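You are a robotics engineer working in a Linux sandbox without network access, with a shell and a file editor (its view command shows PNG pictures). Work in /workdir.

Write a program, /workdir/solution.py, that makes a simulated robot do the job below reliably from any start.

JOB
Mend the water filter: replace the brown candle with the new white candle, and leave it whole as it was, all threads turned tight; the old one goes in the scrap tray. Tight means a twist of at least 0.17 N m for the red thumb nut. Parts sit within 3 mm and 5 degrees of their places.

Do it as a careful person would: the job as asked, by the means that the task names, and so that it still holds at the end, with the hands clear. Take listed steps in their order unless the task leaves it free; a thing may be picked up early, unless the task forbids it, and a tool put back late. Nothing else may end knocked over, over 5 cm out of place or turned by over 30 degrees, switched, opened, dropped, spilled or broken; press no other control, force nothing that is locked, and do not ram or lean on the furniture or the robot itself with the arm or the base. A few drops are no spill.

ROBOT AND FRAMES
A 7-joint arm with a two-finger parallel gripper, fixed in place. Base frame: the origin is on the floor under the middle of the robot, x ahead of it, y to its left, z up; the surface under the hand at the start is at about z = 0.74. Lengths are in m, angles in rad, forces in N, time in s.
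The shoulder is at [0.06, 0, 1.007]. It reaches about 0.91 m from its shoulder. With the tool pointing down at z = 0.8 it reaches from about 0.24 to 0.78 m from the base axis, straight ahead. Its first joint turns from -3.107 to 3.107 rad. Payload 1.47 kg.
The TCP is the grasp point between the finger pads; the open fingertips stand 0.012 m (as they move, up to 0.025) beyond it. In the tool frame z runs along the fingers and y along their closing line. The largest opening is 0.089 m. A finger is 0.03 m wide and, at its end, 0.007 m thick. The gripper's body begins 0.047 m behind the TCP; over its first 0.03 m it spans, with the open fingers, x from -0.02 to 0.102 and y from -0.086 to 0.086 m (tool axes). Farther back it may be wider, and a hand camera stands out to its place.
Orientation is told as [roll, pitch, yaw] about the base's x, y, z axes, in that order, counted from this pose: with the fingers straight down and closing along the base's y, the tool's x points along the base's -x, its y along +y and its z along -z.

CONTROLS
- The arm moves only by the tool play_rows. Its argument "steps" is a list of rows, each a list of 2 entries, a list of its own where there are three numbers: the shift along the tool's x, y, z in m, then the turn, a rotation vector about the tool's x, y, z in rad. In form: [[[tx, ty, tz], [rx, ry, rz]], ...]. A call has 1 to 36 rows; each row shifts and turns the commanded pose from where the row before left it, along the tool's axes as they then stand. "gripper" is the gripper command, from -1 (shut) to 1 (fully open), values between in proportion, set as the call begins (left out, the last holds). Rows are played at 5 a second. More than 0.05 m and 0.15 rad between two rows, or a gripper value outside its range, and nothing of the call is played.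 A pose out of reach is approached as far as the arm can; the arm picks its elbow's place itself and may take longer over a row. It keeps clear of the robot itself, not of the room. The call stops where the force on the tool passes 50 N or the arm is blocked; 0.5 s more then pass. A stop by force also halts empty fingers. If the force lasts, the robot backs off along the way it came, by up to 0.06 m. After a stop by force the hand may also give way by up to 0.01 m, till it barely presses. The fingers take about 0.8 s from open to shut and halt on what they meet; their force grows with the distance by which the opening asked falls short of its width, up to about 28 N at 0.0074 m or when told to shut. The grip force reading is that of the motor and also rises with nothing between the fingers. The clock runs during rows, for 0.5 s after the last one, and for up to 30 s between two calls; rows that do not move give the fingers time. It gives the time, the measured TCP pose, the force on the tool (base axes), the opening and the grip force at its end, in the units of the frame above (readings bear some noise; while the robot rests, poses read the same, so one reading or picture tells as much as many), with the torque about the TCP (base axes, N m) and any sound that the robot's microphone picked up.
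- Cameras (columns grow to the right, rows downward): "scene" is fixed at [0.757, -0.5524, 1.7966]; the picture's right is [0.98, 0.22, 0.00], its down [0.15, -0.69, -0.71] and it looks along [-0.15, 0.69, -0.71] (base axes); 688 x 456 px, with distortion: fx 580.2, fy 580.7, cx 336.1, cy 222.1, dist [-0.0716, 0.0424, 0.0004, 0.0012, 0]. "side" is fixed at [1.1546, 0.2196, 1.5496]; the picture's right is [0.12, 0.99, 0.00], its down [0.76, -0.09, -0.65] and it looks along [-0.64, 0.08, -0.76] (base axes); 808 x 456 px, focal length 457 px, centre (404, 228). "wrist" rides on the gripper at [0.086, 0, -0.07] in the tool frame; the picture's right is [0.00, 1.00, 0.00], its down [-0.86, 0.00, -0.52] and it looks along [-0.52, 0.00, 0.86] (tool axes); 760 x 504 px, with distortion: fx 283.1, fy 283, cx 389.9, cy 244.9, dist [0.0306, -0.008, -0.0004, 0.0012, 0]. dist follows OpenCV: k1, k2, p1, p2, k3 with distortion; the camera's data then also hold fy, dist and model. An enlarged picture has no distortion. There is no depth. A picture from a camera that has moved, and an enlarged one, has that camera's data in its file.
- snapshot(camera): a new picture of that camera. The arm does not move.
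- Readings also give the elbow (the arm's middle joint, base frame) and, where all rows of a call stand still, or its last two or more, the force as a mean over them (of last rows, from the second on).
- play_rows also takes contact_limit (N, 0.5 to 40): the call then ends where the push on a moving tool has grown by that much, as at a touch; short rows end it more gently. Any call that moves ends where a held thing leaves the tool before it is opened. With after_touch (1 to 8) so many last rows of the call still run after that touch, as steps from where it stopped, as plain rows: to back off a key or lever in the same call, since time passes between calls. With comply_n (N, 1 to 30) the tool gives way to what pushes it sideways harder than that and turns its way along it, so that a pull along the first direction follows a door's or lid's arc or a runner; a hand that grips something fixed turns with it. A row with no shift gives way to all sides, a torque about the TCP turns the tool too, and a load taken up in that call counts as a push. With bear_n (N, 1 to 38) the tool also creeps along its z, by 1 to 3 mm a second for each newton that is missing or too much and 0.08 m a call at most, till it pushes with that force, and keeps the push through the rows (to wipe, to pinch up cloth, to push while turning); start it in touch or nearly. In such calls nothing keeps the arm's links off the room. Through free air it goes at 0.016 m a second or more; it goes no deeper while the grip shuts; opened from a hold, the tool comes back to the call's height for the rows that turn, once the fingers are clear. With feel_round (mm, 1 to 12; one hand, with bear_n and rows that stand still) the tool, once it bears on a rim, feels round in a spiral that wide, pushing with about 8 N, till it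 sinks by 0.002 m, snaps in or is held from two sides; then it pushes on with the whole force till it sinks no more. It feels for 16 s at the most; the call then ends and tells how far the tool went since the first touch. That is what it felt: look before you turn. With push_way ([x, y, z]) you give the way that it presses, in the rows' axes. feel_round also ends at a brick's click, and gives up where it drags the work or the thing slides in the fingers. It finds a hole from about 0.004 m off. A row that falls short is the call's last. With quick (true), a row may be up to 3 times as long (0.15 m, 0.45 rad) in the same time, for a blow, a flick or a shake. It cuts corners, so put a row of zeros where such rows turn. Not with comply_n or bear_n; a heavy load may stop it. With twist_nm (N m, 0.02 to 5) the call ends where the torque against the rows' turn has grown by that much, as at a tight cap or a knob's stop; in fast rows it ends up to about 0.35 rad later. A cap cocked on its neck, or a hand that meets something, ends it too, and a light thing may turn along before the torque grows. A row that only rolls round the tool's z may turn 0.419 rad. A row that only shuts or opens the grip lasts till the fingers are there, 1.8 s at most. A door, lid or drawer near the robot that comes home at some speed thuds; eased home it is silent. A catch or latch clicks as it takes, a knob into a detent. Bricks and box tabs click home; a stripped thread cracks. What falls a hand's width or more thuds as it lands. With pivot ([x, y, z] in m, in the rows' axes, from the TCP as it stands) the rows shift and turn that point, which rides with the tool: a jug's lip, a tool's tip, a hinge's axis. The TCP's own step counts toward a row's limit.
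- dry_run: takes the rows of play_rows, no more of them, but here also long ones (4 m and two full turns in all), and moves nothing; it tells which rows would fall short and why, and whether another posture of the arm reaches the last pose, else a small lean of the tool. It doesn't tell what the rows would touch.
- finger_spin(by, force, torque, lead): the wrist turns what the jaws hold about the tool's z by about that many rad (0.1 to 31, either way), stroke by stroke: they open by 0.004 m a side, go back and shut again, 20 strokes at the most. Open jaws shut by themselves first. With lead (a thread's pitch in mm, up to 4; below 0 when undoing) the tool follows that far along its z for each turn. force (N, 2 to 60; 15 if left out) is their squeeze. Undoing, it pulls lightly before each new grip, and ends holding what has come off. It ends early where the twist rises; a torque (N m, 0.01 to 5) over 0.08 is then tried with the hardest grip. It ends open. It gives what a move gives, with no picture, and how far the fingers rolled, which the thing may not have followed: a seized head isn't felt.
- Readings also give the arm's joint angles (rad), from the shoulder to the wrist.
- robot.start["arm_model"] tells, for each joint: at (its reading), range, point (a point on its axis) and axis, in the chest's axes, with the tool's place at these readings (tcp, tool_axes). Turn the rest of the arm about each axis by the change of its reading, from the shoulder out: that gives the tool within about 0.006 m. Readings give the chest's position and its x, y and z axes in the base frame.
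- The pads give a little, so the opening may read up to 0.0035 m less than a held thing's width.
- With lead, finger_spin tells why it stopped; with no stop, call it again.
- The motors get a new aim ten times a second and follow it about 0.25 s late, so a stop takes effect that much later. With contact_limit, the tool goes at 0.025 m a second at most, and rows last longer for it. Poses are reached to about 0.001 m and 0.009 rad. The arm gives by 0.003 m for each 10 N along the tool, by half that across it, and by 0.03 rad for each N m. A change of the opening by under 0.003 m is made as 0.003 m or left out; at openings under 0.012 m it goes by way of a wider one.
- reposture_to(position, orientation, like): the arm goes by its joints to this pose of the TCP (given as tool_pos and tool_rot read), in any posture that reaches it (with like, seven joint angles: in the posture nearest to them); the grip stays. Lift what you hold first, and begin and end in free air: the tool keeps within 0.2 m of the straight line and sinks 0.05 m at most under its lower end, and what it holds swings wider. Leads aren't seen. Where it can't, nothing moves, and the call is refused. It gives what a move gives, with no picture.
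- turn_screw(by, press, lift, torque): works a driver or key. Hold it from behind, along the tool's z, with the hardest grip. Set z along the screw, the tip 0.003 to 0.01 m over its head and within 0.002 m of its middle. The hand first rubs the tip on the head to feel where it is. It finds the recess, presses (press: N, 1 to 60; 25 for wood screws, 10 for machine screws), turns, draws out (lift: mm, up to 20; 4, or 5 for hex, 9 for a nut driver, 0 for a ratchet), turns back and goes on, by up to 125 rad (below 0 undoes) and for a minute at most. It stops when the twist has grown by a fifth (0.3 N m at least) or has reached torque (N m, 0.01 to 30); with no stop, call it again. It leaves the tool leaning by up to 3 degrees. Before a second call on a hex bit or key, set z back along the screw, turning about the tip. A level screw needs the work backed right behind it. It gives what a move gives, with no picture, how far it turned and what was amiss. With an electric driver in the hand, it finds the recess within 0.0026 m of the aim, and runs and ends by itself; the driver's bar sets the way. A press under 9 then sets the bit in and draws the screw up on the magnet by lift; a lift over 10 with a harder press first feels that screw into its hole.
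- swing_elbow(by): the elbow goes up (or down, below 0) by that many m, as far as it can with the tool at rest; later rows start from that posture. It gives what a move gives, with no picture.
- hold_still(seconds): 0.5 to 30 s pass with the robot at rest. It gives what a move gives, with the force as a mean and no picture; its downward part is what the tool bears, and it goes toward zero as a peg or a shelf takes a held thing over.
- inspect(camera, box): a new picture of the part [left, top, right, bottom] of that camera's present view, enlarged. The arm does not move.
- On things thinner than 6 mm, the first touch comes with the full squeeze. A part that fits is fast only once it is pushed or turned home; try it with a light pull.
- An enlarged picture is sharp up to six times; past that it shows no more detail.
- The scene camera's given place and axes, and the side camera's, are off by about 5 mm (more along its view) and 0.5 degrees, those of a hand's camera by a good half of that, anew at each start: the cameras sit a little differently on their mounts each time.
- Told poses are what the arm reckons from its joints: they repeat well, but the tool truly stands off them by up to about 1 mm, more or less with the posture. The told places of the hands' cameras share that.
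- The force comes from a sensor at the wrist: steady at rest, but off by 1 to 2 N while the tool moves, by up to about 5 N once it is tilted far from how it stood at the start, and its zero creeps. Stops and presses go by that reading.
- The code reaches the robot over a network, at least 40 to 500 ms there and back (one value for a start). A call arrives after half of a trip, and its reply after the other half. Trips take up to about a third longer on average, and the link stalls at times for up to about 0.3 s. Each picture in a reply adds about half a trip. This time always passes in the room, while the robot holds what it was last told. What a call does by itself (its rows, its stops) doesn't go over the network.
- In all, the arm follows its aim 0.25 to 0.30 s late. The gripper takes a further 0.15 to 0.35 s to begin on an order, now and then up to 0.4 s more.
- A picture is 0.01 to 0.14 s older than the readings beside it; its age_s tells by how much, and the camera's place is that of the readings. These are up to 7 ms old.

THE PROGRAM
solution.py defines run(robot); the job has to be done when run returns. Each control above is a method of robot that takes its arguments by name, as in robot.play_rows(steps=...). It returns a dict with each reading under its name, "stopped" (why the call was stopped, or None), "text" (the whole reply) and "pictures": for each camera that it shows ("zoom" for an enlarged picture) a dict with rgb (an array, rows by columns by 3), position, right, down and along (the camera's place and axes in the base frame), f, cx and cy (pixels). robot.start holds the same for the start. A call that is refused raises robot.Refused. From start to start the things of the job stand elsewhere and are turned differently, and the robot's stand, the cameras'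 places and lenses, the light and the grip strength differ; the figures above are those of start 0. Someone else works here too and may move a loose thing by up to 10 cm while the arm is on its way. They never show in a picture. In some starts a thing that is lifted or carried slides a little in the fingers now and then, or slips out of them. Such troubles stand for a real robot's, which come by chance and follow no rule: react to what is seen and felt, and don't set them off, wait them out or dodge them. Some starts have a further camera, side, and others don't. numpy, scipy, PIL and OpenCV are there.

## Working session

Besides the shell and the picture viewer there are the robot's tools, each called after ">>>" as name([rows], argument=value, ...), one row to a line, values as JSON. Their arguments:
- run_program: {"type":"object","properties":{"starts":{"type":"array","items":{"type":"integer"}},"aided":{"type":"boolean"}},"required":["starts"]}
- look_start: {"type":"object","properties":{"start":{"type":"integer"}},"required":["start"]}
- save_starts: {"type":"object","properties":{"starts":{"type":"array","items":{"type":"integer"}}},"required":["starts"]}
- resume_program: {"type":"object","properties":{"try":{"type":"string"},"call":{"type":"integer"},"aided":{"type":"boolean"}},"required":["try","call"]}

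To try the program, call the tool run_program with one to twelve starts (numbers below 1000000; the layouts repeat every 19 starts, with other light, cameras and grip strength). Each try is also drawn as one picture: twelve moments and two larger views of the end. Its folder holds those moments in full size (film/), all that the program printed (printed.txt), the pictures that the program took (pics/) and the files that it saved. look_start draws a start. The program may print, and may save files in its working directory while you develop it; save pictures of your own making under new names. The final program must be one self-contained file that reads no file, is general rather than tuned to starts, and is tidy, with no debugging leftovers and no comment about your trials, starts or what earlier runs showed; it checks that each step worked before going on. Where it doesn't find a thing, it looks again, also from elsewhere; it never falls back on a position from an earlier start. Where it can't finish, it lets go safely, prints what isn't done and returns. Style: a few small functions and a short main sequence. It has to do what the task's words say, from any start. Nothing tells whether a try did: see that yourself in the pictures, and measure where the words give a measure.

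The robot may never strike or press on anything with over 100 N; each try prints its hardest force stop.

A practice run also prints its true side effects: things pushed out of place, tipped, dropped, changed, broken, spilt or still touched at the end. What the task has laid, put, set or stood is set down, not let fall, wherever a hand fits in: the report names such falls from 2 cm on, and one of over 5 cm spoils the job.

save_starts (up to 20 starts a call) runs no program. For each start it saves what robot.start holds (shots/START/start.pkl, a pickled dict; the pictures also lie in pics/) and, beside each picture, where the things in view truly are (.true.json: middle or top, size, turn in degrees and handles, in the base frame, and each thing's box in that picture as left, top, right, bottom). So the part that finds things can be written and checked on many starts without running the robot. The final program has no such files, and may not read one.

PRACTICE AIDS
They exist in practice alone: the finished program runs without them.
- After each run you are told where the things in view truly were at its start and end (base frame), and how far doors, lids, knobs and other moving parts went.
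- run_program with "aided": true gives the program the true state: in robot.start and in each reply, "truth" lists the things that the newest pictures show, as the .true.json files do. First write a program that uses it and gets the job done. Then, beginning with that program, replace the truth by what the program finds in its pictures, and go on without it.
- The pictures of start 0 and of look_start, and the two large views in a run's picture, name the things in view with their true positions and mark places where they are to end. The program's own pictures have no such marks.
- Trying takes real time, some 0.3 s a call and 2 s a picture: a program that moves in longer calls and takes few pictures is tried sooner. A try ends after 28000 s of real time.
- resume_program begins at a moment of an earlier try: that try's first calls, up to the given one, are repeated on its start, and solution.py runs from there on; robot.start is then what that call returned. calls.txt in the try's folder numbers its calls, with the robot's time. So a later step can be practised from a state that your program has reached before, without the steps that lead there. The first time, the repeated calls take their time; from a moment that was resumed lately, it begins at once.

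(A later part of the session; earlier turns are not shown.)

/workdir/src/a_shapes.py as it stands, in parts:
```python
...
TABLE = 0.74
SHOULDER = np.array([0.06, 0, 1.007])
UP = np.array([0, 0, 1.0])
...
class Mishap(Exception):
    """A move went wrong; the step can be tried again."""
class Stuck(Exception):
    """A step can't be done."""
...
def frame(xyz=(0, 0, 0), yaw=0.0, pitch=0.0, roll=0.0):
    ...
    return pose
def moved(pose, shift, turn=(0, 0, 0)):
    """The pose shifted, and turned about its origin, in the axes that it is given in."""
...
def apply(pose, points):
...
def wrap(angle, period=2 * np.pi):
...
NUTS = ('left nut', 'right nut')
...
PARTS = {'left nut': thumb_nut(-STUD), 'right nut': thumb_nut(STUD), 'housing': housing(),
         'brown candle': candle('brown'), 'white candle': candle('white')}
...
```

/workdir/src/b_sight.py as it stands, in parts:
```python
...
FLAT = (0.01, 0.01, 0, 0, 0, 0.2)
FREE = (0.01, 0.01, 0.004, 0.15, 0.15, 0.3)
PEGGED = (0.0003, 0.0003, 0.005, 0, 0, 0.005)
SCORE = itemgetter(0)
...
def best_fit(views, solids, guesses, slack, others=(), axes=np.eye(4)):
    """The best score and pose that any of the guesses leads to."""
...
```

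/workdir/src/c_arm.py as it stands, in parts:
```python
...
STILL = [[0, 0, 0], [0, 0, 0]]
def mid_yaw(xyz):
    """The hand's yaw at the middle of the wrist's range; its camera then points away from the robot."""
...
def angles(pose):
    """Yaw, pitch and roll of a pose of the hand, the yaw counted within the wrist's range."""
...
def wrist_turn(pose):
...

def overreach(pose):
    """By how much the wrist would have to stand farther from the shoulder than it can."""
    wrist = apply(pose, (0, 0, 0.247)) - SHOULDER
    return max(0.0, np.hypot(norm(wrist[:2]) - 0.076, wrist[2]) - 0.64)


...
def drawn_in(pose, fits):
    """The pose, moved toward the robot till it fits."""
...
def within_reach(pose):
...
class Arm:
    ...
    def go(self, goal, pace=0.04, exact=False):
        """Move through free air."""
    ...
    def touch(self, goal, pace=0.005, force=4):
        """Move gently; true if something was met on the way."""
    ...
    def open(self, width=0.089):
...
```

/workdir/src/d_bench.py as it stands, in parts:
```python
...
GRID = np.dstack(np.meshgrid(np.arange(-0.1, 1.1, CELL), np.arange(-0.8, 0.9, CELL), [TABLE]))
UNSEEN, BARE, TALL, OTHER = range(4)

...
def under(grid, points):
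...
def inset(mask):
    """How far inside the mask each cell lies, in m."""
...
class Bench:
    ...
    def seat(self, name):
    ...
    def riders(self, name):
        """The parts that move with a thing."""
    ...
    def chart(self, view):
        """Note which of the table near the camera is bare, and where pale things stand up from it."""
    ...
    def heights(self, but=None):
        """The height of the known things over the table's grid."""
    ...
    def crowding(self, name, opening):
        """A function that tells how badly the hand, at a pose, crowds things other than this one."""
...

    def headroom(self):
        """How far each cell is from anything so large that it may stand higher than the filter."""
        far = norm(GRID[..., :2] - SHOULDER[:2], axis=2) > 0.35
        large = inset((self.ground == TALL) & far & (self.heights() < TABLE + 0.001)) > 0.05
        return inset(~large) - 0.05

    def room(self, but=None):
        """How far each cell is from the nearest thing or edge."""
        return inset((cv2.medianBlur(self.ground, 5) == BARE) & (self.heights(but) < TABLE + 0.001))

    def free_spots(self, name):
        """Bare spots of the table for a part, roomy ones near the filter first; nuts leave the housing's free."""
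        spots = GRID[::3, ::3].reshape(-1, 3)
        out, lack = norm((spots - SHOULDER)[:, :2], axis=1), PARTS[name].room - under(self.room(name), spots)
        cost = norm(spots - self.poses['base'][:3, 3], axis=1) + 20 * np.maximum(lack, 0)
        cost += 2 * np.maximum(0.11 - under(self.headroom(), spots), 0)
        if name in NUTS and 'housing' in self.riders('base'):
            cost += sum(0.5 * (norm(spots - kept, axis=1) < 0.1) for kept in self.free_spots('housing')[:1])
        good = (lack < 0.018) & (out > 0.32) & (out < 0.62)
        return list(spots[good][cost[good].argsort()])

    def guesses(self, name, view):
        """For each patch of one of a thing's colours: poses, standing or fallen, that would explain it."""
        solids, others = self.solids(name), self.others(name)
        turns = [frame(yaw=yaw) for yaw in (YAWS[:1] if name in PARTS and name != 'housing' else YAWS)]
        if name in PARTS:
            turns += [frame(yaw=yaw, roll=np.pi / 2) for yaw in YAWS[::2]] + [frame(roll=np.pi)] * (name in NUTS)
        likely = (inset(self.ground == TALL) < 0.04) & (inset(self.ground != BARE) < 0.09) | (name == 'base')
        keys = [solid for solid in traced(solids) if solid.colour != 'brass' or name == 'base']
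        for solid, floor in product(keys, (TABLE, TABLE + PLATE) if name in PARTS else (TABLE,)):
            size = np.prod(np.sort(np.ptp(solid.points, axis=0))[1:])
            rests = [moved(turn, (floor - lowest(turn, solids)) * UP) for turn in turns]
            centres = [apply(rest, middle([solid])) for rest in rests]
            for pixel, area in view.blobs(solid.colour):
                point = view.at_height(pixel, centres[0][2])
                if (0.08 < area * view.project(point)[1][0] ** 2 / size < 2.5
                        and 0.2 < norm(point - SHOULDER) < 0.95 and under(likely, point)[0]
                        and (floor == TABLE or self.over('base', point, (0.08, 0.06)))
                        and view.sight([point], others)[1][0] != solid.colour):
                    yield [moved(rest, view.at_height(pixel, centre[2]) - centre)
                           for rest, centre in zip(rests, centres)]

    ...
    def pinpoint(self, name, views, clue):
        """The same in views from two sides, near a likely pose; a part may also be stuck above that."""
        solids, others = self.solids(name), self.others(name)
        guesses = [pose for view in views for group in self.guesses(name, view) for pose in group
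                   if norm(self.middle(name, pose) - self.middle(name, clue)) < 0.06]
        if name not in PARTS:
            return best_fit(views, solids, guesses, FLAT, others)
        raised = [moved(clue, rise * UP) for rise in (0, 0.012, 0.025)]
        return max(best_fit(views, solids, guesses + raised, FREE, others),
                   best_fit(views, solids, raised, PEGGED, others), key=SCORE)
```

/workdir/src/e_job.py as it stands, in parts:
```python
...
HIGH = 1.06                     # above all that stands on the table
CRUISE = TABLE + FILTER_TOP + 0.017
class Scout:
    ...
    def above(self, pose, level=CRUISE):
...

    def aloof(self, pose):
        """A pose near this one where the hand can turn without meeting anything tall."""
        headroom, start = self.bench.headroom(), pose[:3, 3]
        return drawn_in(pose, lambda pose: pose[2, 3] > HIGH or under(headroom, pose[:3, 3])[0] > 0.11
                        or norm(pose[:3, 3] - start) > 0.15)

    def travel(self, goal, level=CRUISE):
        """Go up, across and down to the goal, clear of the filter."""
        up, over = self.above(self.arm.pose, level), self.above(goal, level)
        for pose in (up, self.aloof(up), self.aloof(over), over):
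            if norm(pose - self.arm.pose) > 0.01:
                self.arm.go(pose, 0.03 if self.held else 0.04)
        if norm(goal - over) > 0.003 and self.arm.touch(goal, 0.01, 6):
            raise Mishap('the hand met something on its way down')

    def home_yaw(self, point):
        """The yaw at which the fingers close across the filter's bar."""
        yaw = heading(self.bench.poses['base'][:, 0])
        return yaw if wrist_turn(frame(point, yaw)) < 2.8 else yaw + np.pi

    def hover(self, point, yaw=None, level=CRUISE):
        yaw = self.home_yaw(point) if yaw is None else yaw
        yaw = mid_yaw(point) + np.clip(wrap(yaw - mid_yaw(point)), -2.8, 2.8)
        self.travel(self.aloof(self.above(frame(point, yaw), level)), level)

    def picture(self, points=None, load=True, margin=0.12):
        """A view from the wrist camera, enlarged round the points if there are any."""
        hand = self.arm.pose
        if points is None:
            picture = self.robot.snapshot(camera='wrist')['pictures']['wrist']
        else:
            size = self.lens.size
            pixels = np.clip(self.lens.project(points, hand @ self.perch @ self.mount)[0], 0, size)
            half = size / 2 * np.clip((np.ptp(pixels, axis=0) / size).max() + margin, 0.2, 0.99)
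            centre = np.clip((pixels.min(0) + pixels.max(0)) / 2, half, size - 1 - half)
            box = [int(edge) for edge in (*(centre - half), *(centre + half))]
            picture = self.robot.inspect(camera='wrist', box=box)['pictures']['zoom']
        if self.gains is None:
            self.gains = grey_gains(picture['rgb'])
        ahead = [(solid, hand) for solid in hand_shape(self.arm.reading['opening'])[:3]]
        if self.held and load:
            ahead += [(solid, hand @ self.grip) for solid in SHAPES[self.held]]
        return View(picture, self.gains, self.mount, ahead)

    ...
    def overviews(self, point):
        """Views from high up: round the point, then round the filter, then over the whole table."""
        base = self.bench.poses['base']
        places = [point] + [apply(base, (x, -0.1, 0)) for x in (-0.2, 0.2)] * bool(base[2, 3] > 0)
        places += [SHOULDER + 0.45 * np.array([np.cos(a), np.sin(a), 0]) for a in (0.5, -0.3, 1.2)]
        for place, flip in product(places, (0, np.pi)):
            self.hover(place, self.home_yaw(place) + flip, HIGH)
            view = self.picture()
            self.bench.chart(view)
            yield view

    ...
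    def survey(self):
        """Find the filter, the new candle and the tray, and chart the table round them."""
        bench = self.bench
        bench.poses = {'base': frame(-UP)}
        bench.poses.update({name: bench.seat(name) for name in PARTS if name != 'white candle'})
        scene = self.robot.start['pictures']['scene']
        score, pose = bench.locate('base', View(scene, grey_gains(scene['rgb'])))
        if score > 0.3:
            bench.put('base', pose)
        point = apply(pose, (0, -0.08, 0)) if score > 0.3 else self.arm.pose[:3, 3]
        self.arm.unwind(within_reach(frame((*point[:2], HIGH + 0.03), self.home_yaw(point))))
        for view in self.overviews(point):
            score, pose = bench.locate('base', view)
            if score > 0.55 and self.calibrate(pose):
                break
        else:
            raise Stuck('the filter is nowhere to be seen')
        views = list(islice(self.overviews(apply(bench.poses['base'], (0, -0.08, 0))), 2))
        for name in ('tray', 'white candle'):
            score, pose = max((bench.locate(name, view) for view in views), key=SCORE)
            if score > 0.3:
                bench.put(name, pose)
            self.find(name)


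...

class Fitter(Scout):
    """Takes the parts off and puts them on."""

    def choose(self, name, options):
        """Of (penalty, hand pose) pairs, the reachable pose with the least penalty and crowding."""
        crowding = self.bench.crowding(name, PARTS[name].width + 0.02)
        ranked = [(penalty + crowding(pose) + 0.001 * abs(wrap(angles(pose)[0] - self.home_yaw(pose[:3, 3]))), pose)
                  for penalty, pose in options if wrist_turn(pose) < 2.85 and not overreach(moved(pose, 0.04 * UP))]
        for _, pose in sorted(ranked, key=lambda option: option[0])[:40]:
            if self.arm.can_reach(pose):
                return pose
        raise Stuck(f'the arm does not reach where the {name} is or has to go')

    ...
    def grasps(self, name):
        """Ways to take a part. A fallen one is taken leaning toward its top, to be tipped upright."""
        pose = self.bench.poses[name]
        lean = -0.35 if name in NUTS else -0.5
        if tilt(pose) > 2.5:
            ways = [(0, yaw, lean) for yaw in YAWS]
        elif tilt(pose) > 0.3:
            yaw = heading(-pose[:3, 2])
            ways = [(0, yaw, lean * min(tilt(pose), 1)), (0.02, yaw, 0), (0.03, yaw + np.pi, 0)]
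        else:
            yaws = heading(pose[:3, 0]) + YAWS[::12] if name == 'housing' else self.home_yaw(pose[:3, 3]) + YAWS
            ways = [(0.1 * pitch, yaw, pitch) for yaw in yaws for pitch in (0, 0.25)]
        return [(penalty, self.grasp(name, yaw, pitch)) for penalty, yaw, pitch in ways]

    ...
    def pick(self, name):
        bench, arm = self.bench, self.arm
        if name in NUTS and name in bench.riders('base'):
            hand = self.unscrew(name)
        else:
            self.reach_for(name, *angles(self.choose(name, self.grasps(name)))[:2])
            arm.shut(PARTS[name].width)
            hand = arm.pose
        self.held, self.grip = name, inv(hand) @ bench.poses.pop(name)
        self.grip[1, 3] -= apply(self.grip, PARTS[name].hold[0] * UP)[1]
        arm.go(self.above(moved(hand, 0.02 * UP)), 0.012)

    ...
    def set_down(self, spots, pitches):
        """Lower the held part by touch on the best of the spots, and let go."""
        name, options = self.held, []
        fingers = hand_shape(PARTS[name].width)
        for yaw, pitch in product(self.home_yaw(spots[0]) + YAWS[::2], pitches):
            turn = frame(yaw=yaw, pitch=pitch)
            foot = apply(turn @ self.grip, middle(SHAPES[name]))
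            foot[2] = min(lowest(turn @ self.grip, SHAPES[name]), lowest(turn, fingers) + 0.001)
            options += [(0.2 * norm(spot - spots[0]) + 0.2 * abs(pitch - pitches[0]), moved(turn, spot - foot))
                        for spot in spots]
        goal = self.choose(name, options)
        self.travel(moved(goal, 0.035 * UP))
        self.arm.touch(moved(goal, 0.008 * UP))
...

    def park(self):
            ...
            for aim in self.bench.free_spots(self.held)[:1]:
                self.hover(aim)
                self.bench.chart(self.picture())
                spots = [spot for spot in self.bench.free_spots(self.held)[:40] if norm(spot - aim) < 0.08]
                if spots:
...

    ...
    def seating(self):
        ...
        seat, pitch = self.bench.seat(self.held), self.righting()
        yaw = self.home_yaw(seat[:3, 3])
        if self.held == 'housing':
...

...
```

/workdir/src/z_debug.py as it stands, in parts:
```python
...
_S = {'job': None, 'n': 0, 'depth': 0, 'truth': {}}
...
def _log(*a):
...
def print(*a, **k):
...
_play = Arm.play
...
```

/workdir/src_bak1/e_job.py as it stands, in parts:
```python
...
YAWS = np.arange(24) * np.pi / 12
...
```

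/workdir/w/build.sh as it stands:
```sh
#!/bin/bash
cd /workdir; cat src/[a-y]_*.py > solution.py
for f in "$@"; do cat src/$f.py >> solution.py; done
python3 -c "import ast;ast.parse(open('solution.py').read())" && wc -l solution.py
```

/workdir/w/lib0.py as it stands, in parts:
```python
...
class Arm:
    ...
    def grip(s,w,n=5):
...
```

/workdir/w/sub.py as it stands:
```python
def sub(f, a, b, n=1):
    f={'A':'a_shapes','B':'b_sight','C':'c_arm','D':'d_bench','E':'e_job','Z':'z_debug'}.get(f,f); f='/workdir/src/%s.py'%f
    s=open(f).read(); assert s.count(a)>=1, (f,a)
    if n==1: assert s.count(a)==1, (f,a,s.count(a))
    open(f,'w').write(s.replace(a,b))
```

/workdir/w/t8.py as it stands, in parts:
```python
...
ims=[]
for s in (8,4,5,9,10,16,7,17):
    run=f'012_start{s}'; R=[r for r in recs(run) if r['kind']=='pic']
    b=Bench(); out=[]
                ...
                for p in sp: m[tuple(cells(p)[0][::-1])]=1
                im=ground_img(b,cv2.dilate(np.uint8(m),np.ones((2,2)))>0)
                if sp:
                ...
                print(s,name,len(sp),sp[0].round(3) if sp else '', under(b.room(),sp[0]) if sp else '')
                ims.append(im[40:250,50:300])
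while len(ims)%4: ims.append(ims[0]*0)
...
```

```bash
cd /workdir; cut -c1-190 runs/015_start104/log.txt | sed -n 10,50p; grep -n "" runs/015_start104/calls.txt | sed -n 68,90p; for s in 101 103 106; do grep -B4 -A14 "PRINT The [a-z]* *[a-z]*:" runs/015_start$s/log.txt | cut -c1-170; done
```

```text
  48.8   fit blue+white 0.84 (0.4369 0.4410 0.7400 y-0.01 t0.00) d [-1.3  1.9  0. ] d009
  48.8  CALL 22
  48.8  set_aside left nut 
  50.6   fit blue+brass+16 0.94 (0.5433 0.3321 0.7398 y-0.75 t0.00) d [-0.2  0.3  0. ] d010
  50.6   fit red+brass 0.93 (0.5097 0.3634 0.8739 y-0.75 t0.00) d [-0.  -0.1  1. ] d011
  50.6   pick left nut 
  59.7    fit red+brass 0.93 (0.5097 0.3634 0.8728 y-0.75 t0.00) d [-0. -0. -1.] d012
  73.7    . 13 [0.5083, 0.3637, 0.9003] j7 -2.498 F [-2.5, 1.1, 0.5] T 0.02 o 0.0237 28.0 
  83.9    . 13 [0.5099, 0.3636, 0.9015] j7 -2.503 F [1.0, -0.6, -1.9] T 0.0 o 0.024 28.3 
  94.2    . 13 [0.5087, 0.3636, 0.9027] j7 -2.503 F [-2.3, -0.9, 0.8] T -0.01 o 0.024 27.3 
 104.2    . 13 [0.5095, 0.3637, 0.9035] j7 -2.501 F [-0.2, -0.2, 0.2] T 0.01 o 0.024 28.1 
 114.5    . 13 [0.5097, 0.3639, 0.9039] j7 -2.503 F [0.4, 0.2, -2.2] T 0.0 o 0.024 27.8 
 125.1    . 13 [0.509, 0.3636, 0.9053] j7 -2.503 F [0.4, 0.2, -1.6] T -0.02 o 0.024 28.2 
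 135.6    . 13 [0.5096, 0.3639, 0.9049] j7 -2.506 F [-2.5, -0.6, -0.1] T -0.02 o 0.024 27.8 
 145.7    . 13 [0.5094, 0.3639, 0.9063] j7 -2.501 F [0.3, 0.2, 0.1] T 0.01 o 0.024 27.6 
 149.0   park (0.0001 0.0000 -0.0272 y-0.89 t0.00)
 152.5    best red+brass 9 0.3s 0.91 (0.0024 -0.0003 -0.0291 y-0.89 t0.01) d013
 156.3    . 35 [0.5124, 0.1469, 0.9352] j7 -0.384 F [-0.3, -0.1, -0.1] T 0.0 o 0.0 22.8 stopped in row 13: the held thing left the tool; t
 156.3   PRINT The left nut: it slipped in the fingers. Trying again.
 156.3   back_off 
 159.3   search left nut 
 164.4    best red+brass 6 0.0s 0.00 (0.6280 0.3490 0.7517 y1.05 t1.57) d014
 170.2    best red+brass 6 0.2s 0.53 (0.5440 0.6044 0.7517 y-1.64 t1.57) d015
 177.8    best red+brass 17 0.7s 0.20 (0.5157 0.5916 0.7523 y-0.54 t1.80) d016
 177.8    best red+brass 3 0.2s 0.00 (0.5440 0.6044 0.7517 y-1.64 t1.57) d017
 182.4    best red+brass 15 0.3s 0.66 (0.4652 0.7512 0.7400 y-0.07 t0.00) d018
 191.3    best red+brass 3 0.2s 0.21 (0.4847 0.7486 0.7734 y-0.02 t0.49) d019
 191.3    best red+brass 3 0.2s 0.12 (0.4665 0.7489 0.7945 y-0.07 t0.00) d020
 198.8    best red+brass 15 0.3s 0.73 (0.4157 0.7764 0.7517 y3.11 t1.57) d021
 205.6    best red+brass 45 1.3s 0.28 (0.4153 0.7537 0.7383 y-2.63 t1.68) d022
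 205.6    best red+brass 3 0.2s 0.10 (0.4153 0.7762 0.7233 y3.11 t1.57) d023
 212.6    best red+brass 0 0.0s 0.00 None 
 218.3    best red+brass 12 0.1s 0.45 (0.5681 0.5619 0.7517 y1.86 t1.57) d024
 226.8    best red+brass 31 0.9s 0.18 (0.5317 0.5613 0.7514 y-0.99 t1.73) d025
 226.8    best red+brass 3 0.2s 0.00 (0.5681 0.5619 0.7517 y1.86 t1.57) d026
 232.1    best red+brass 3 0.1s 0.43 (0.6150 0.5430 0.7517 y1.40 t1.57) d027
 241.1    best red+brass 17 0.7s 0.18 (0.5642 0.4987 0.7517 y2.37 t1.97) d028
 241.1    best red+brass 3 0.2s 0.00 (0.6150 0.5430 0.7517 y1.40 t1.57) d029
 248.5    best red+brass 18 0.3s 0.57 (0.5357 0.5968 0.7517 y1.65 t1.57) d030
 255.9    best red+brass 28 1.0s 0.22 (0.4961 0.5711 0.7459 y2.45 t1.82) d031
 255.9    best red+brass 3 0.2s 0.00 (0.5357 0.5968 0.7517 y1.65 t1.57) d032
68:68 136.8 s play_rows
69:69 140.0 s play_rows
70:70 141.1 s play_rows
71:71 142.5 s play_rows
72:72 145.7 s play_rows
73:73 147.8 s play_rows
74:74 149.0 s play_rows
75:75 151.5 s play_rows
76:76 152.5 s play_rows
77:77 152.6 s snapshot
78:78 152.9 s inspect
79:79 153.3 s dry_run
80:80 156.3 s play_rows
81:81 157.9 s play_rows
82:82 159.3 s play_rows
83:83 161.0 s play_rows
84:84 164.4 s play_rows
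85:85 164.5 s snapshot
86:86 170.2 s play_rows
87:87 170.2 s snapshot
88:88 173.8 s play_rows
89:89 173.9 s inspect
90:90 177.8 s play_rows
 387.4   fit blue+brown 0.71 (0.4713 -0.2439 0.7706 y-1.49 t0.00) d [ 0.1 -0.1  0.6] d026
 387.4   pick brown candle 
 394.6    fit blue+brown 0.71 (0.4713 -0.2440 0.7702 y-1.49 t0.00) d [ 0.  -0.  -0.4] d027
 409.0    . 13 [0.4712, -0.2443, 0.9009] j7 -2.189 F [0.6, -0.1, -0.2] T 0.02 o 0.0 20.6 stopped in row 5: the held thing left the tool; th
 409.0   PRINT The brown candle: it slipped in the fingers. Trying again.
 409.0   back_off 
 414.2   search brown candle 
 424.3    best blue+brown 93 2.4s 0.74 (0.4713 -0.2444 0.7698 y0.23 t0.00) d028
 424.3    best blue+brown 3 0.2s 0.72 (0.4712 -0.2443 0.7698 y-1.49 t0.00) d029
 424.3   pick brown candle 
 434.1    fit blue+brown 0.69 (0.4717 -0.2444 0.7704 y0.23 t0.00) d [0.4 0.  0.5] d030
 449.6   scrap (-0.0002 0.0003 -0.0754 y1.71 t0.01)
 453.0    fit black 0.72 (0.4866 -0.4184 0.7400 y1.76 t0.00) d [0.  0.1 0. ] d031
 453.0    best blue+brown 9 0.2s 0.67 (-0.0004 0.0007 -0.0761 y1.72 t0.01) d032
 464.3    . 7 3 [0.4852, -0.4185, 0.8198] j7 -2.456 F [0.3, 0.0, 0.9] T 0.03 o 0.0356 27.4 stopped in row 7: the force on the tool changed by
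 464.3    release (-0.0004 0.0007 -0.0761 y1.72 t0.01)
 470.3   fit blue+brown 0.90 (0.4860 -0.4190 0.7436 y0.20 t0.00) d [-0.2 -0.2  0. ] d033
 470.3  CALL 239
 470.3  put_on white candle 
 450.5  put_on housing 
 453.2   fit blue+glass 0.86 (0.3918 0.3165 0.7400 y-0.69 t0.00) d [-0.1 -0.2  0. ] d037
 453.2   pick housing 
 459.1    fit blue+glass 0.00 (0.3918 0.3165 0.7400 y-0.69 t0.00) d [0. 0. 0.] d038
 459.1   PRINT The housing: it is no longer where it was. Trying again.
 459.1   back_off 
 463.9   fit blue+glass 0.00 (0.3918 0.3165 0.7400 y-0.69 t0.00) d [0. 0. 0.] d039
 463.9   search housing 
 467.2    best blue+glass 9 0.1s 0.86 (0.4274 0.3642 0.7400 y2.45 t0.00) d040
 478.0    best blue+glass 65 1.1s 0.93 (0.4273 0.3615 0.7392 y2.45 t0.02) d041
 478.0    best blue+glass 3 0.1s 0.93 (0.4283 0.3634 0.7390 y2.45 t0.00) d042
 478.0   pick housing 
 485.8    fit blue+glass 0.85 (0.4277 0.3611 0.7392 y2.45 t0.02) d [ 0.4 -0.3  0. ] d043
 499.7   mount_part (0.0004 -0.0019 -0.0891 y3.14 t0.03)
 501.8    fit blue+brass+8 0.87 (0.5646 0.2818 0.7400 y-0.69 t0.00) d [-0.1  0.1  0. ] d044
 501.8    best blue+glass 9 0.1s 0.86 (-0.0013 -0.0027 -0.0881 y3.14 t0.03) d045
 511.0    . 19 5 [0.567, 0.2843, 0.8842] j7 -1.66 F [0.0, 0.1, 0.3] T 0.03 o 0.0561 27.8 stopped in row 7: the force on the tool changed by
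 516.0      TEXT the tool went since the first touch: [-0.0009, -0.0026, -0.026]
 516.0    . 30 8 4 [0.5662, 0.2816, 0.8581] j7 -1.641 F [-0.2, 0.2, -0.2] T 0.0 o 0.0561 28.1 stopped in row 22: it sank and bears again, or is 
 510.4  put_on right nut 
 512.4   fit red+brass 0.83 (0.4743 0.1340 0.7389 y0.26 t0.00) d [0. 0. 0.] d048
 512.4   pick right nut 
 526.1    fit red+brass 0.00 (0.4743 0.1340 0.7389 y0.26 t0.00) d [0. 0. 0.] d049
 526.1   PRINT The right nut: it is no longer where it was. Trying again.
 526.1   back_off 
 537.8   fit red+brass 0.00 (0.4743 0.1340 0.7389 y0.26 t0.00) d [0. 0. 0.] d050
 537.8   search right nut 
 539.5    best red+brass 3 0.1s 0.93 (0.4249 0.0909 0.7400 y-0.08 t0.00) d051
 549.4    best red+brass 31 0.9s 0.78 (0.4240 0.0921 0.7394 y-0.43 t0.20) d052
 549.4    best red+brass 3 0.2s 0.79 (0.4264 0.0906 0.7388 y-0.08 t0.00) d053
 549.4   pick right nut 
 559.5    fit red+brass 0.92 (0.4273 0.0904 0.7388 y-0.16 t0.00) d [ 0.9 -0.2  0. ] d054
 573.3   mount_part (0.0000 -0.0001 -0.0269 y0.50 t0.01)
 575.5    fit blue+brass+13 0.93 (0.4642 0.2744 0.7402 y-0.67 t0.00) d [ 0.  -0.1  0. ] d055
 575.5    best red+brass 9 0.3s 0.90 (0.0008 -0.0009 -0.0264 y0.50 t0.02) d056
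 581.5    . 10 5 [0.501, 0.2472, 0.9116] j7 -1.908 F [0.6, -0.4, 0.2] T 0.0 o 0.0232 27.6 stopped in row 8: the force on the tool changed by
 587.6      TEXT the tool went since the first touch: [-0.0008, -0.0022, -0.0001]
 587.6    . 30 8 4 [0.5008, 0.2444, 0.9043] j7 -1.902 F [1.8, -1.5, 0.7] T 0.0 o 0.0232 27.6 stopped in row 28: it sank and bears again, or is 
```

View /workdir/runs/015_start104/film.png

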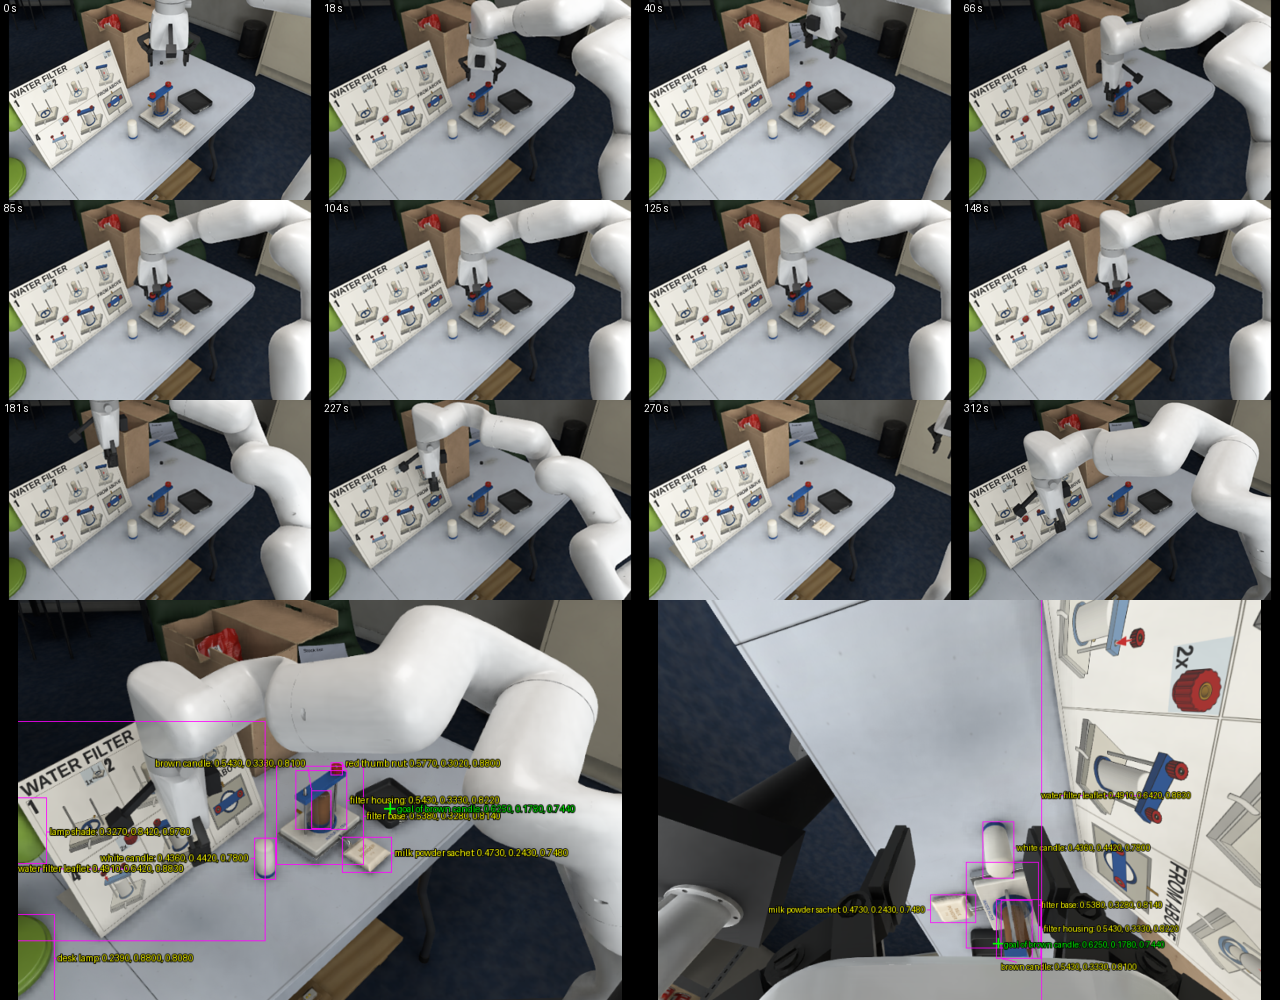

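```bash
cd /workdir && cp solution.py w/solution_015.py && cat > solution.py <<'E'
def run(robot):
    def show(r):
        print(r.get('clock'), [(t['centre'], t.get('tilt')) for t in r.get('truth') or [] if 'nut' in t['name']])
    print(robot.start['text'][:900])
    show(robot.start)
    for k in range(6):
        show(robot.snapshot(camera='scene'))
E
```

```text
(no output)
```

>>> resume_program(try="015_start104", call=80, aided=true)

```text
start 104: the program ran to its end; ended at 157 s after 6 calls; force stops 0; side effects: wf nut0 on the floor; picture: runs/016_start104/film.png
truly, at the start (base frame, m): filter base middle [0.538, 0.328, 0.814], turned -43.0 degrees; white candle middle [0.436, 0.442, 0.78], turned -49.0 degrees; filter housing middle [0.543, 0.333, 0.821], turned -43.0 degrees; red thumb nut middle [0.509, 0.365, 0.88], turned -43.0 degrees; red thumb nut middle [0.577, 0.302, 0.88], turned -43.0 degrees; brown candle middle [0.543, 0.333, 0.81], turned -43.0 degrees; scrap tray top [0.625, 0.178, 0.744], turned -56.0 degrees; milk powder sachet middle [0.473, 0.243, 0.748], turned -43.0 degrees; water filter leaflet middle [0.49, 0.641, 0.883], turned -39.0 degrees; scrap tray middle [0.625, 0.178, 0.751], turned -56.0 degrees
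truly, at the end (base frame, m): filter base middle [0.538, 0.328, 0.814], turned -43.0 degrees; white candle middle [0.436, 0.442, 0.78], turned -49.0 degrees; filter housing middle [0.543, 0.333, 0.822], turned -43.0 degrees; red thumb nut middle [0.123, -0.175, 0.011], turned -60.0 degrees; red thumb nut middle [0.577, 0.302, 0.88], turned -43.0 degrees; brown candle middle [0.543, 0.333, 0.81], turned -43.0 degrees; scrap tray top [0.625, 0.178, 0.744], turned -56.0 degrees; milk powder sachet middle [0.473, 0.243, 0.748], turned -43.0 degrees; scrap tray middle [0.625, 0.178, 0.751], turned -56.0 degrees
truly, parts that move: locking tab turns from 0 (shut) to 90 (open) degrees: -0 at the start, -0 to -0 on the way, -0 at the end; locking tongue turns from 0 (shut) to 60 (open) degrees: -6 at the start, -6 to -6 on the way, -6 at the end; lamp shade turns from -50 (shut) to 40 (open) degrees: 0 at the start, 0 to 0 on the way, 0 at the end
clock: 156.3
tool_pos: [0.5122, 0.1466, 0.935]
tool_rot: [-0.001, 0.0, -2.44]
contact_force: [-0.3, -0.1, -0.1]
wrist_torque: [0.02, -0.04, 0.0]
opening: 0.0
gripper_force: 23.0
joint angles: [0.202, 0.052, 0.113, 2.075, -0.005, 1.014, -0.384]
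elbow: [0.125, 0.0189, 1.297]
joints allow a turn about the tool's z of: [3.316, -2.618]
chest position: [-0.0001, 0.0, 1.007]
chest axes: [[1.0, 0.0, 0.0], [0.0, 1.0, 0.0], [0.0, 0.0, 1.0]]
heard: thud
stopped in row 13: the held thing left the tool; the commanded pose is now the measured one
156.3 [([0.207, -0.121, 0.014], 102), ([0.577, 0.302, 0.88], 0)]
None [([0.175, -0.145, 0.013], 84), ([0.577, 0.302, 0.88], 0)]
None [([0.137, -0.173, 0.013], 147), ([0.577, 0.302, 0.88], 0)]
None [([0.131, -0.174, 0.013], 149), ([0.577, 0.302, 0.88], 0)]
None [([0.128, -0.173, 0.012], 151), ([0.577, 0.302, 0.88], 0)]
None [([0.125, -0.174, 0.012], 154), ([0.577, 0.302, 0.88], 0)]
None [([0.124, -0.175, 0.012], 156), ([0.577, 0.302, 0.88], 0)]
```

```bash
cd /workdir && cat > /tmp/e6.py <<'E'
exec(open('/workdir/w/sub.py').read())
# --- bench
s=open('/workdir/src/d_bench.py').read()
a=s.index('    def headroom('); b=s.index('    def room(')
s=s[:a]+'''    def patches(self, kind):
        """How deep each cell lies in an unknown thing of this kind, with any print on it filled in."""
        filled = cv2.morphologyEx(np.uint8(self.ground == kind), cv2.MORPH_CLOSE, np.ones((7, 7)))
        return inset(filled & (self.heights() < TABLE + 0.001))

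    def headroom(self):
        """How far each cell is from anything so large that it may stand higher than the filter."""
        return inset((self.patches(TALL) < 0.055) | (OUT < 0.35)) - 0.055

    def brink(self):
        """How far each cell is from the table's edge."""
        return inset(self.patches(OTHER) < 0.055) - 0.055

'''+s[b:]
a=s.index('    def free_spots('); b=s.index('    def guesses(')
s=s[:a]+'''    def free_spots(self, name):
        """Bare spots for a part, the best first: roomy, near the filter and far from the table's edge."""
        lack = PARTS[name].room - self.room(name)
        cost = (norm(GRID - self.poses['base'][:3, 3], axis=2) + 20 * np.maximum(lack, 0)
                + 2 * np.maximum(0.11 - self.headroom(), 0) + 2 * np.maximum(0.16 - self.brink(), 0))
        if name in NUTS and 'housing' in self.riders('base'):
            cost += sum(0.5 * (norm(GRID - kept, axis=2) < 0.1) for kept in self.free_spots('housing')[:1])
        good = (lack < 0.018) & (OUT > 0.32) & (OUT < 0.62)
        return list(GRID[good][cost[good].argsort()[:400:10]])

'''+s[b:]
s=s.replace('''UNSEEN, BARE''','''OUT = norm((GRID - SHOULDER)[..., :2], axis=2)
UNSEEN, BARE''')
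s=s.replace("likely = (inset(self.ground == TALL) < 0.04) &","likely = (self.patches(TALL) < 0.04) &")
s=s.replace('''        return max(best_fit(views, solids, guesses + raised, FREE, others),
                   best_fit(views, solids, raised, PEGGED, others), key=SCORE)
''','''        score, askew = best_fit(views, solids, guesses + raised, FREE, others)
        return max((score - 0.03, askew), best_fit(views, solids, guesses, FLAT, others),
                   best_fit(views, solids, raised, PEGGED, others), key=SCORE)
''')
open('/workdir/src/d_bench.py','w').write(s)
# --- arm
sub('C','''def overreach(pose):''','''def facing(xyz, yaw):
    """An upright pose of the hand, as near to this yaw as the wrist can turn."""
    return frame(xyz, np.clip(yaw, mid_yaw(xyz) - 2.8, mid_yaw(xyz) + 2.8))


def overreach(pose):''')
# --- job
s=open('/workdir/src/e_job.py').read()
a=s.index('    def aloof('); b=s.index('    def picture(')
s=s[:a]+'''    def aloof(self, pose):
        """A pose near this one where the hand can turn without meeting anything tall."""
        headroom = self.bench.headroom()
        clear = drawn_in(pose, lambda pose: pose[2, 3] > HIGH or under(headroom, pose[:3, 3])[0] > 0.11)
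        return clear if norm(clear - pose) < 0.16 else self.above(pose, HIGH)

    def travel(self, goal):
        """Go up, across and down to the goal, clear of the filter and of anything taller."""
        up, over = self.above(self.arm.pose), self.above(goal)
        leave, come = self.aloof(up), self.aloof(over)
        line = np.linspace(leave[:3, 3], come[:3, 3], 20)
        high = line[:, 2].max() > HIGH or under(self.bench.headroom(), line).min() < 0.08
        detour = [self.above(leave, HIGH), self.above(come, HIGH)] if high else []
        for pose in (up, leave, *detour, come, over):
            if norm(pose - self.arm.pose) > 0.01:
                self.arm.go(pose, 0.03 if self.held else 0.04)
        if norm(goal - over) > 0.003 and self.arm.touch(goal, 0.01, 6):
            raise Mishap('the hand met something on its way down')

    def home_yaw(self):
        """The hand's yaw at which the fingers close across the filter's bar."""
        base = self.bench.poses['base']
        return angles(base if wrist_turn(base) < 2.8 else base @ frame(yaw=np.pi))[0]

    def hover(self, point, yaw=None, level=CRUISE):
        self.travel(self.aloof(self.above(facing(point, self.home_yaw() if yaw is None else yaw), level)))

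'''+s[b:]
open('/workdir/src/e_job.py','w').write(s)
sub('E',"self.hover(place, self.home_yaw(place) + flip, HIGH)","self.hover(place, angles(frame(place, self.home_yaw() + flip))[0], HIGH)")
sub('E',"within_reach(frame((*point[:2], HIGH + 0.03), self.home_yaw(point)))","within_reach(facing((*point[:2], HIGH + 0.03), self.home_yaw()))")
sub('E','''        """Of (penalty, hand pose) pairs, the reachable pose with the least penalty and crowding."""
''','''        """Of (penalty, hand pose) pairs, the reachable pose with the least penalty, crowding and turning."""
        yaw = angles(self.arm.pose)[0] if self.held else self.home_yaw()
''')
sub('E',"0.001 * abs(wrap(angles(pose)[0] - self.home_yaw(pose[:3, 3])))","0.002 * abs(angles(pose)[0] - yaw)")
sub('E',"else self.home_yaw(pose[:3, 3]) + YAWS","else self.home_yaw() + YAWS")
sub('E',"product(self.home_yaw(spots[0]) + YAWS[::2], pitches)","product(angles(self.arm.pose)[0] + YAWS[::2], pitches)")
sub('E',"yaw = self.home_yaw(seat[:3, 3])","yaw = self.home_yaw()")
sub('E','''                self.hover(aim)
                self.bench.chart(self.picture())
                spots = [spot for spot in self.bench.free_spots(self.held)[:40] if norm(spot - aim) < 0.08]''','''                self.hover(aim, angles(self.arm.pose)[0])
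                self.bench.chart(self.picture())
                spots = [spot for spot in self.bench.free_spots(self.held) if norm(spot - aim) < 0.08]''')
sub('E','''        self.held, self.grip = name, inv(hand) @ bench.poses.pop(name)
        self.grip[1, 3] -= apply(self.grip, PARTS[name].hold[0] * UP)[1]
''','''        self.held, self.grip = name, squared(inv(hand) @ bench.poses.pop(name), PARTS[name].hold[0] * UP)
''')
sub('E','''class Fitter(Scout):''','''def squared(grip, point):
    """A part's pose in the hand once the fingers, shut at this point of it, have brought its axis between them."""
    between = np.array([1, 0, 1])
    square = moved(grip, 0, np.cross(grip[:3, 2], grip[:3, 2] * between))
    return moved(square, apply(grip, point) * between - apply(square, point))


class Fitter(Scout):''')
E
python3 /tmp/e6.py; grep -n "home_yaw\|travel(" src/e_job.py; sed -i "s/for s in (8,4,5,9,10,16,7,17):/for s in (100,101,102,103,104,105,106,107):/; s/012_start/015_start/" w/t8.py; sed -i "s/im=ground_img(b,cv2.dilate(np.uint8(m),np.ones((2,2)))>0)/im=ground_img(b,cv2.dilate(np.uint8(m),np.ones((2,2)))>0); im[(abs(b.headroom()-0.11)<0.003).T[::-1,::-1]]=(255,255,0); im[(abs(b.brink()-0.16)<0.003).T[::-1,::-1]]=(0,255,255)/; s/ims.append(im\[40:250,50:300\])/ims.append(im[40:250,50:300] if s!=101 else im[40:250,150:400])/" w/t8.py; python3 w/t8.py
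```

```text
33:    def travel(self, goal):
46:    def home_yaw(self):
52:        self.travel(self.aloof(self.above(facing(point, self.home_yaw() if yaw is None else yaw), level)))
82:            self.hover(place, angles(frame(place, self.home_yaw() + flip))[0], HIGH)
152:        self.arm.unwind(within_reach(facing((*point[:2], HIGH + 0.03), self.home_yaw())))
190:        yaw = angles(self.arm.pose)[0] if self.held else self.home_yaw()
216:            yaws = heading(pose[:3, 0]) + YAWS[::12] if name == 'housing' else self.home_yaw() + YAWS
223:        self.travel(within_reach(backed(self.grasp(name, yaw, pitch), STANDOFF)))
330:        self.travel(moved(goal, 0.035 * UP))
359:        yaw = self.home_yaw()
383:            self.travel(moved(goal, (PARTS[name].entry + 0.006) * UP))
100 left nut 40 [0.456 0.428 0.74 ] [0.0543628]
100 housing 40 [0.368 0.36  0.74 ] [0.08158759]
101 left nut 40 [ 0.588 -0.308  0.74 ] [0.0503628]
101 housing 40 [ 0.396 -0.096  0.74 ] [0.08308839]
102 left nut 40 [0.316 0.34  0.74 ] [0.0504]
102 housing 40 [0.58  0.316 0.74 ] [0.0807876]
103 left nut 40 [0.372 0.444 0.74 ] [0.052]
103 housing 40 [0.376 0.444 0.74 ] [0.08072559]
104 left nut 40 [0.348 0.464 0.74 ] [0.0511504]
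105 left nut 40 [0.592 0.264 0.74 ] [0.049538]
105 housing 40 [0.396 0.468 0.74 ] [0.08072559]
106 left nut 40 [0.592 0.304 0.74 ] [0.0511752]
106 housing 40 [0.284 0.388 0.74 ] [0.0815752]
107 left nut 40 [0.656 0.084 0.74 ] [0.0511752]
107 housing 40 [0.416 0.38  0.74 ] [0.08158759]
```

View /workdir/w/m.png

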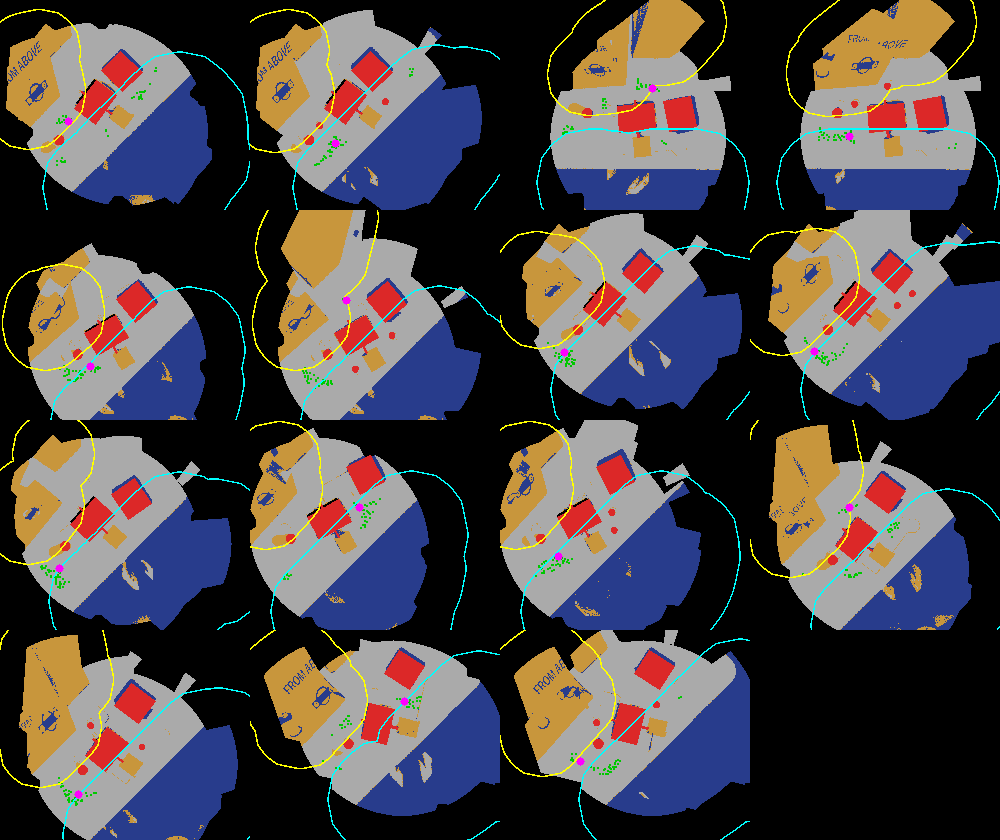

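```bash
cd /workdir && cat > src/z_inject.py <<'E'

_done = set()
def _drop(f, tag, pitch=0, z=None, shift=(0, 0, 0)):
    if tag in _done: return
    _done.add(tag); pose = f.arm.pose; xyz = pose[:3, 3] + shift
    f.arm.go(frame(xyz, angles(pose)[0], pitch))
    if z: f.arm.touch(frame((*xyz[:2], z), angles(pose)[0], pitch), 0.01, 6)
    f.arm.width = None; _play(f.arm, [STILL] * 3, gripper=1)
    if z: f.arm.go(frame(xyz, angles(pose)[0], pitch))
    _play(f.arm, [STILL], gripper=-1)
    f.robot.snapshot(camera='scene'); _S['pics'] += 0
    _log('INJECT', tag, xyz.round(3), [(t['name'], t.get('centre'), t.get('tilt')) for t in _S['truth'] if f.held.split()[-1] in t['name']])
    raise Mishap('injected drop ' + tag)
_cg2 = Fitter.check_grip
def _c2(self):
    _cg2(self); k = int(abs(self.robot.start['tool_pos'][0]) * 1e4 + self.gains[0] * 1e4) % 2; who = _sys._getframe(1).f_code.co_name
    if k == 0:
        if self.held == 'left nut' and who == 'park': _drop(self, 'nut high')
        if self.held == 'housing' and who == 'park': _drop(self, 'housing topple', 0.7, 0.85)
        if self.held == 'brown candle': _drop(self, 'brown over tray', 0.4)
        if self.held == 'right nut' and who == 'mount_part': _drop(self, 'nut over base', 0, None, (0.01, 0.02, 0))
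    else:
        if self.held == 'right nut' and who == 'park': _drop(self, 'nut side', 0.95, 0.8)
        if self.held == 'housing' and who == 'park': _drop(self, 'housing high')
        if self.held == 'white candle' and who == 'mount_part': _drop(self, 'white over base', 0, None, (0.004, 0.003, 0))
        if self.held == 'housing' and who == 'mount_part': _drop(self, 'housing over base', 0, None, (0.003, 0.002, 0))
Fitter.check_grip = _c2
_pk2 = Fitter.pick
def _p2(self, name):
    _pk2(self, name); k = int(abs(self.robot.start['tool_pos'][0]) * 1e4 + self.gains[0] * 1e4) % 2
    if k == 0 and name == 'white candle': _drop(self, 'white topple', 0.6, 0.83)
Fitter.pick = _p2
_run = run
class _Short(Exception): pass
def _sc(self, *a): raise Stuck('test ends')
Fitter.screw = _sc
E
w/build.sh z_debug z_inject
```

```text
1296 solution.py
```

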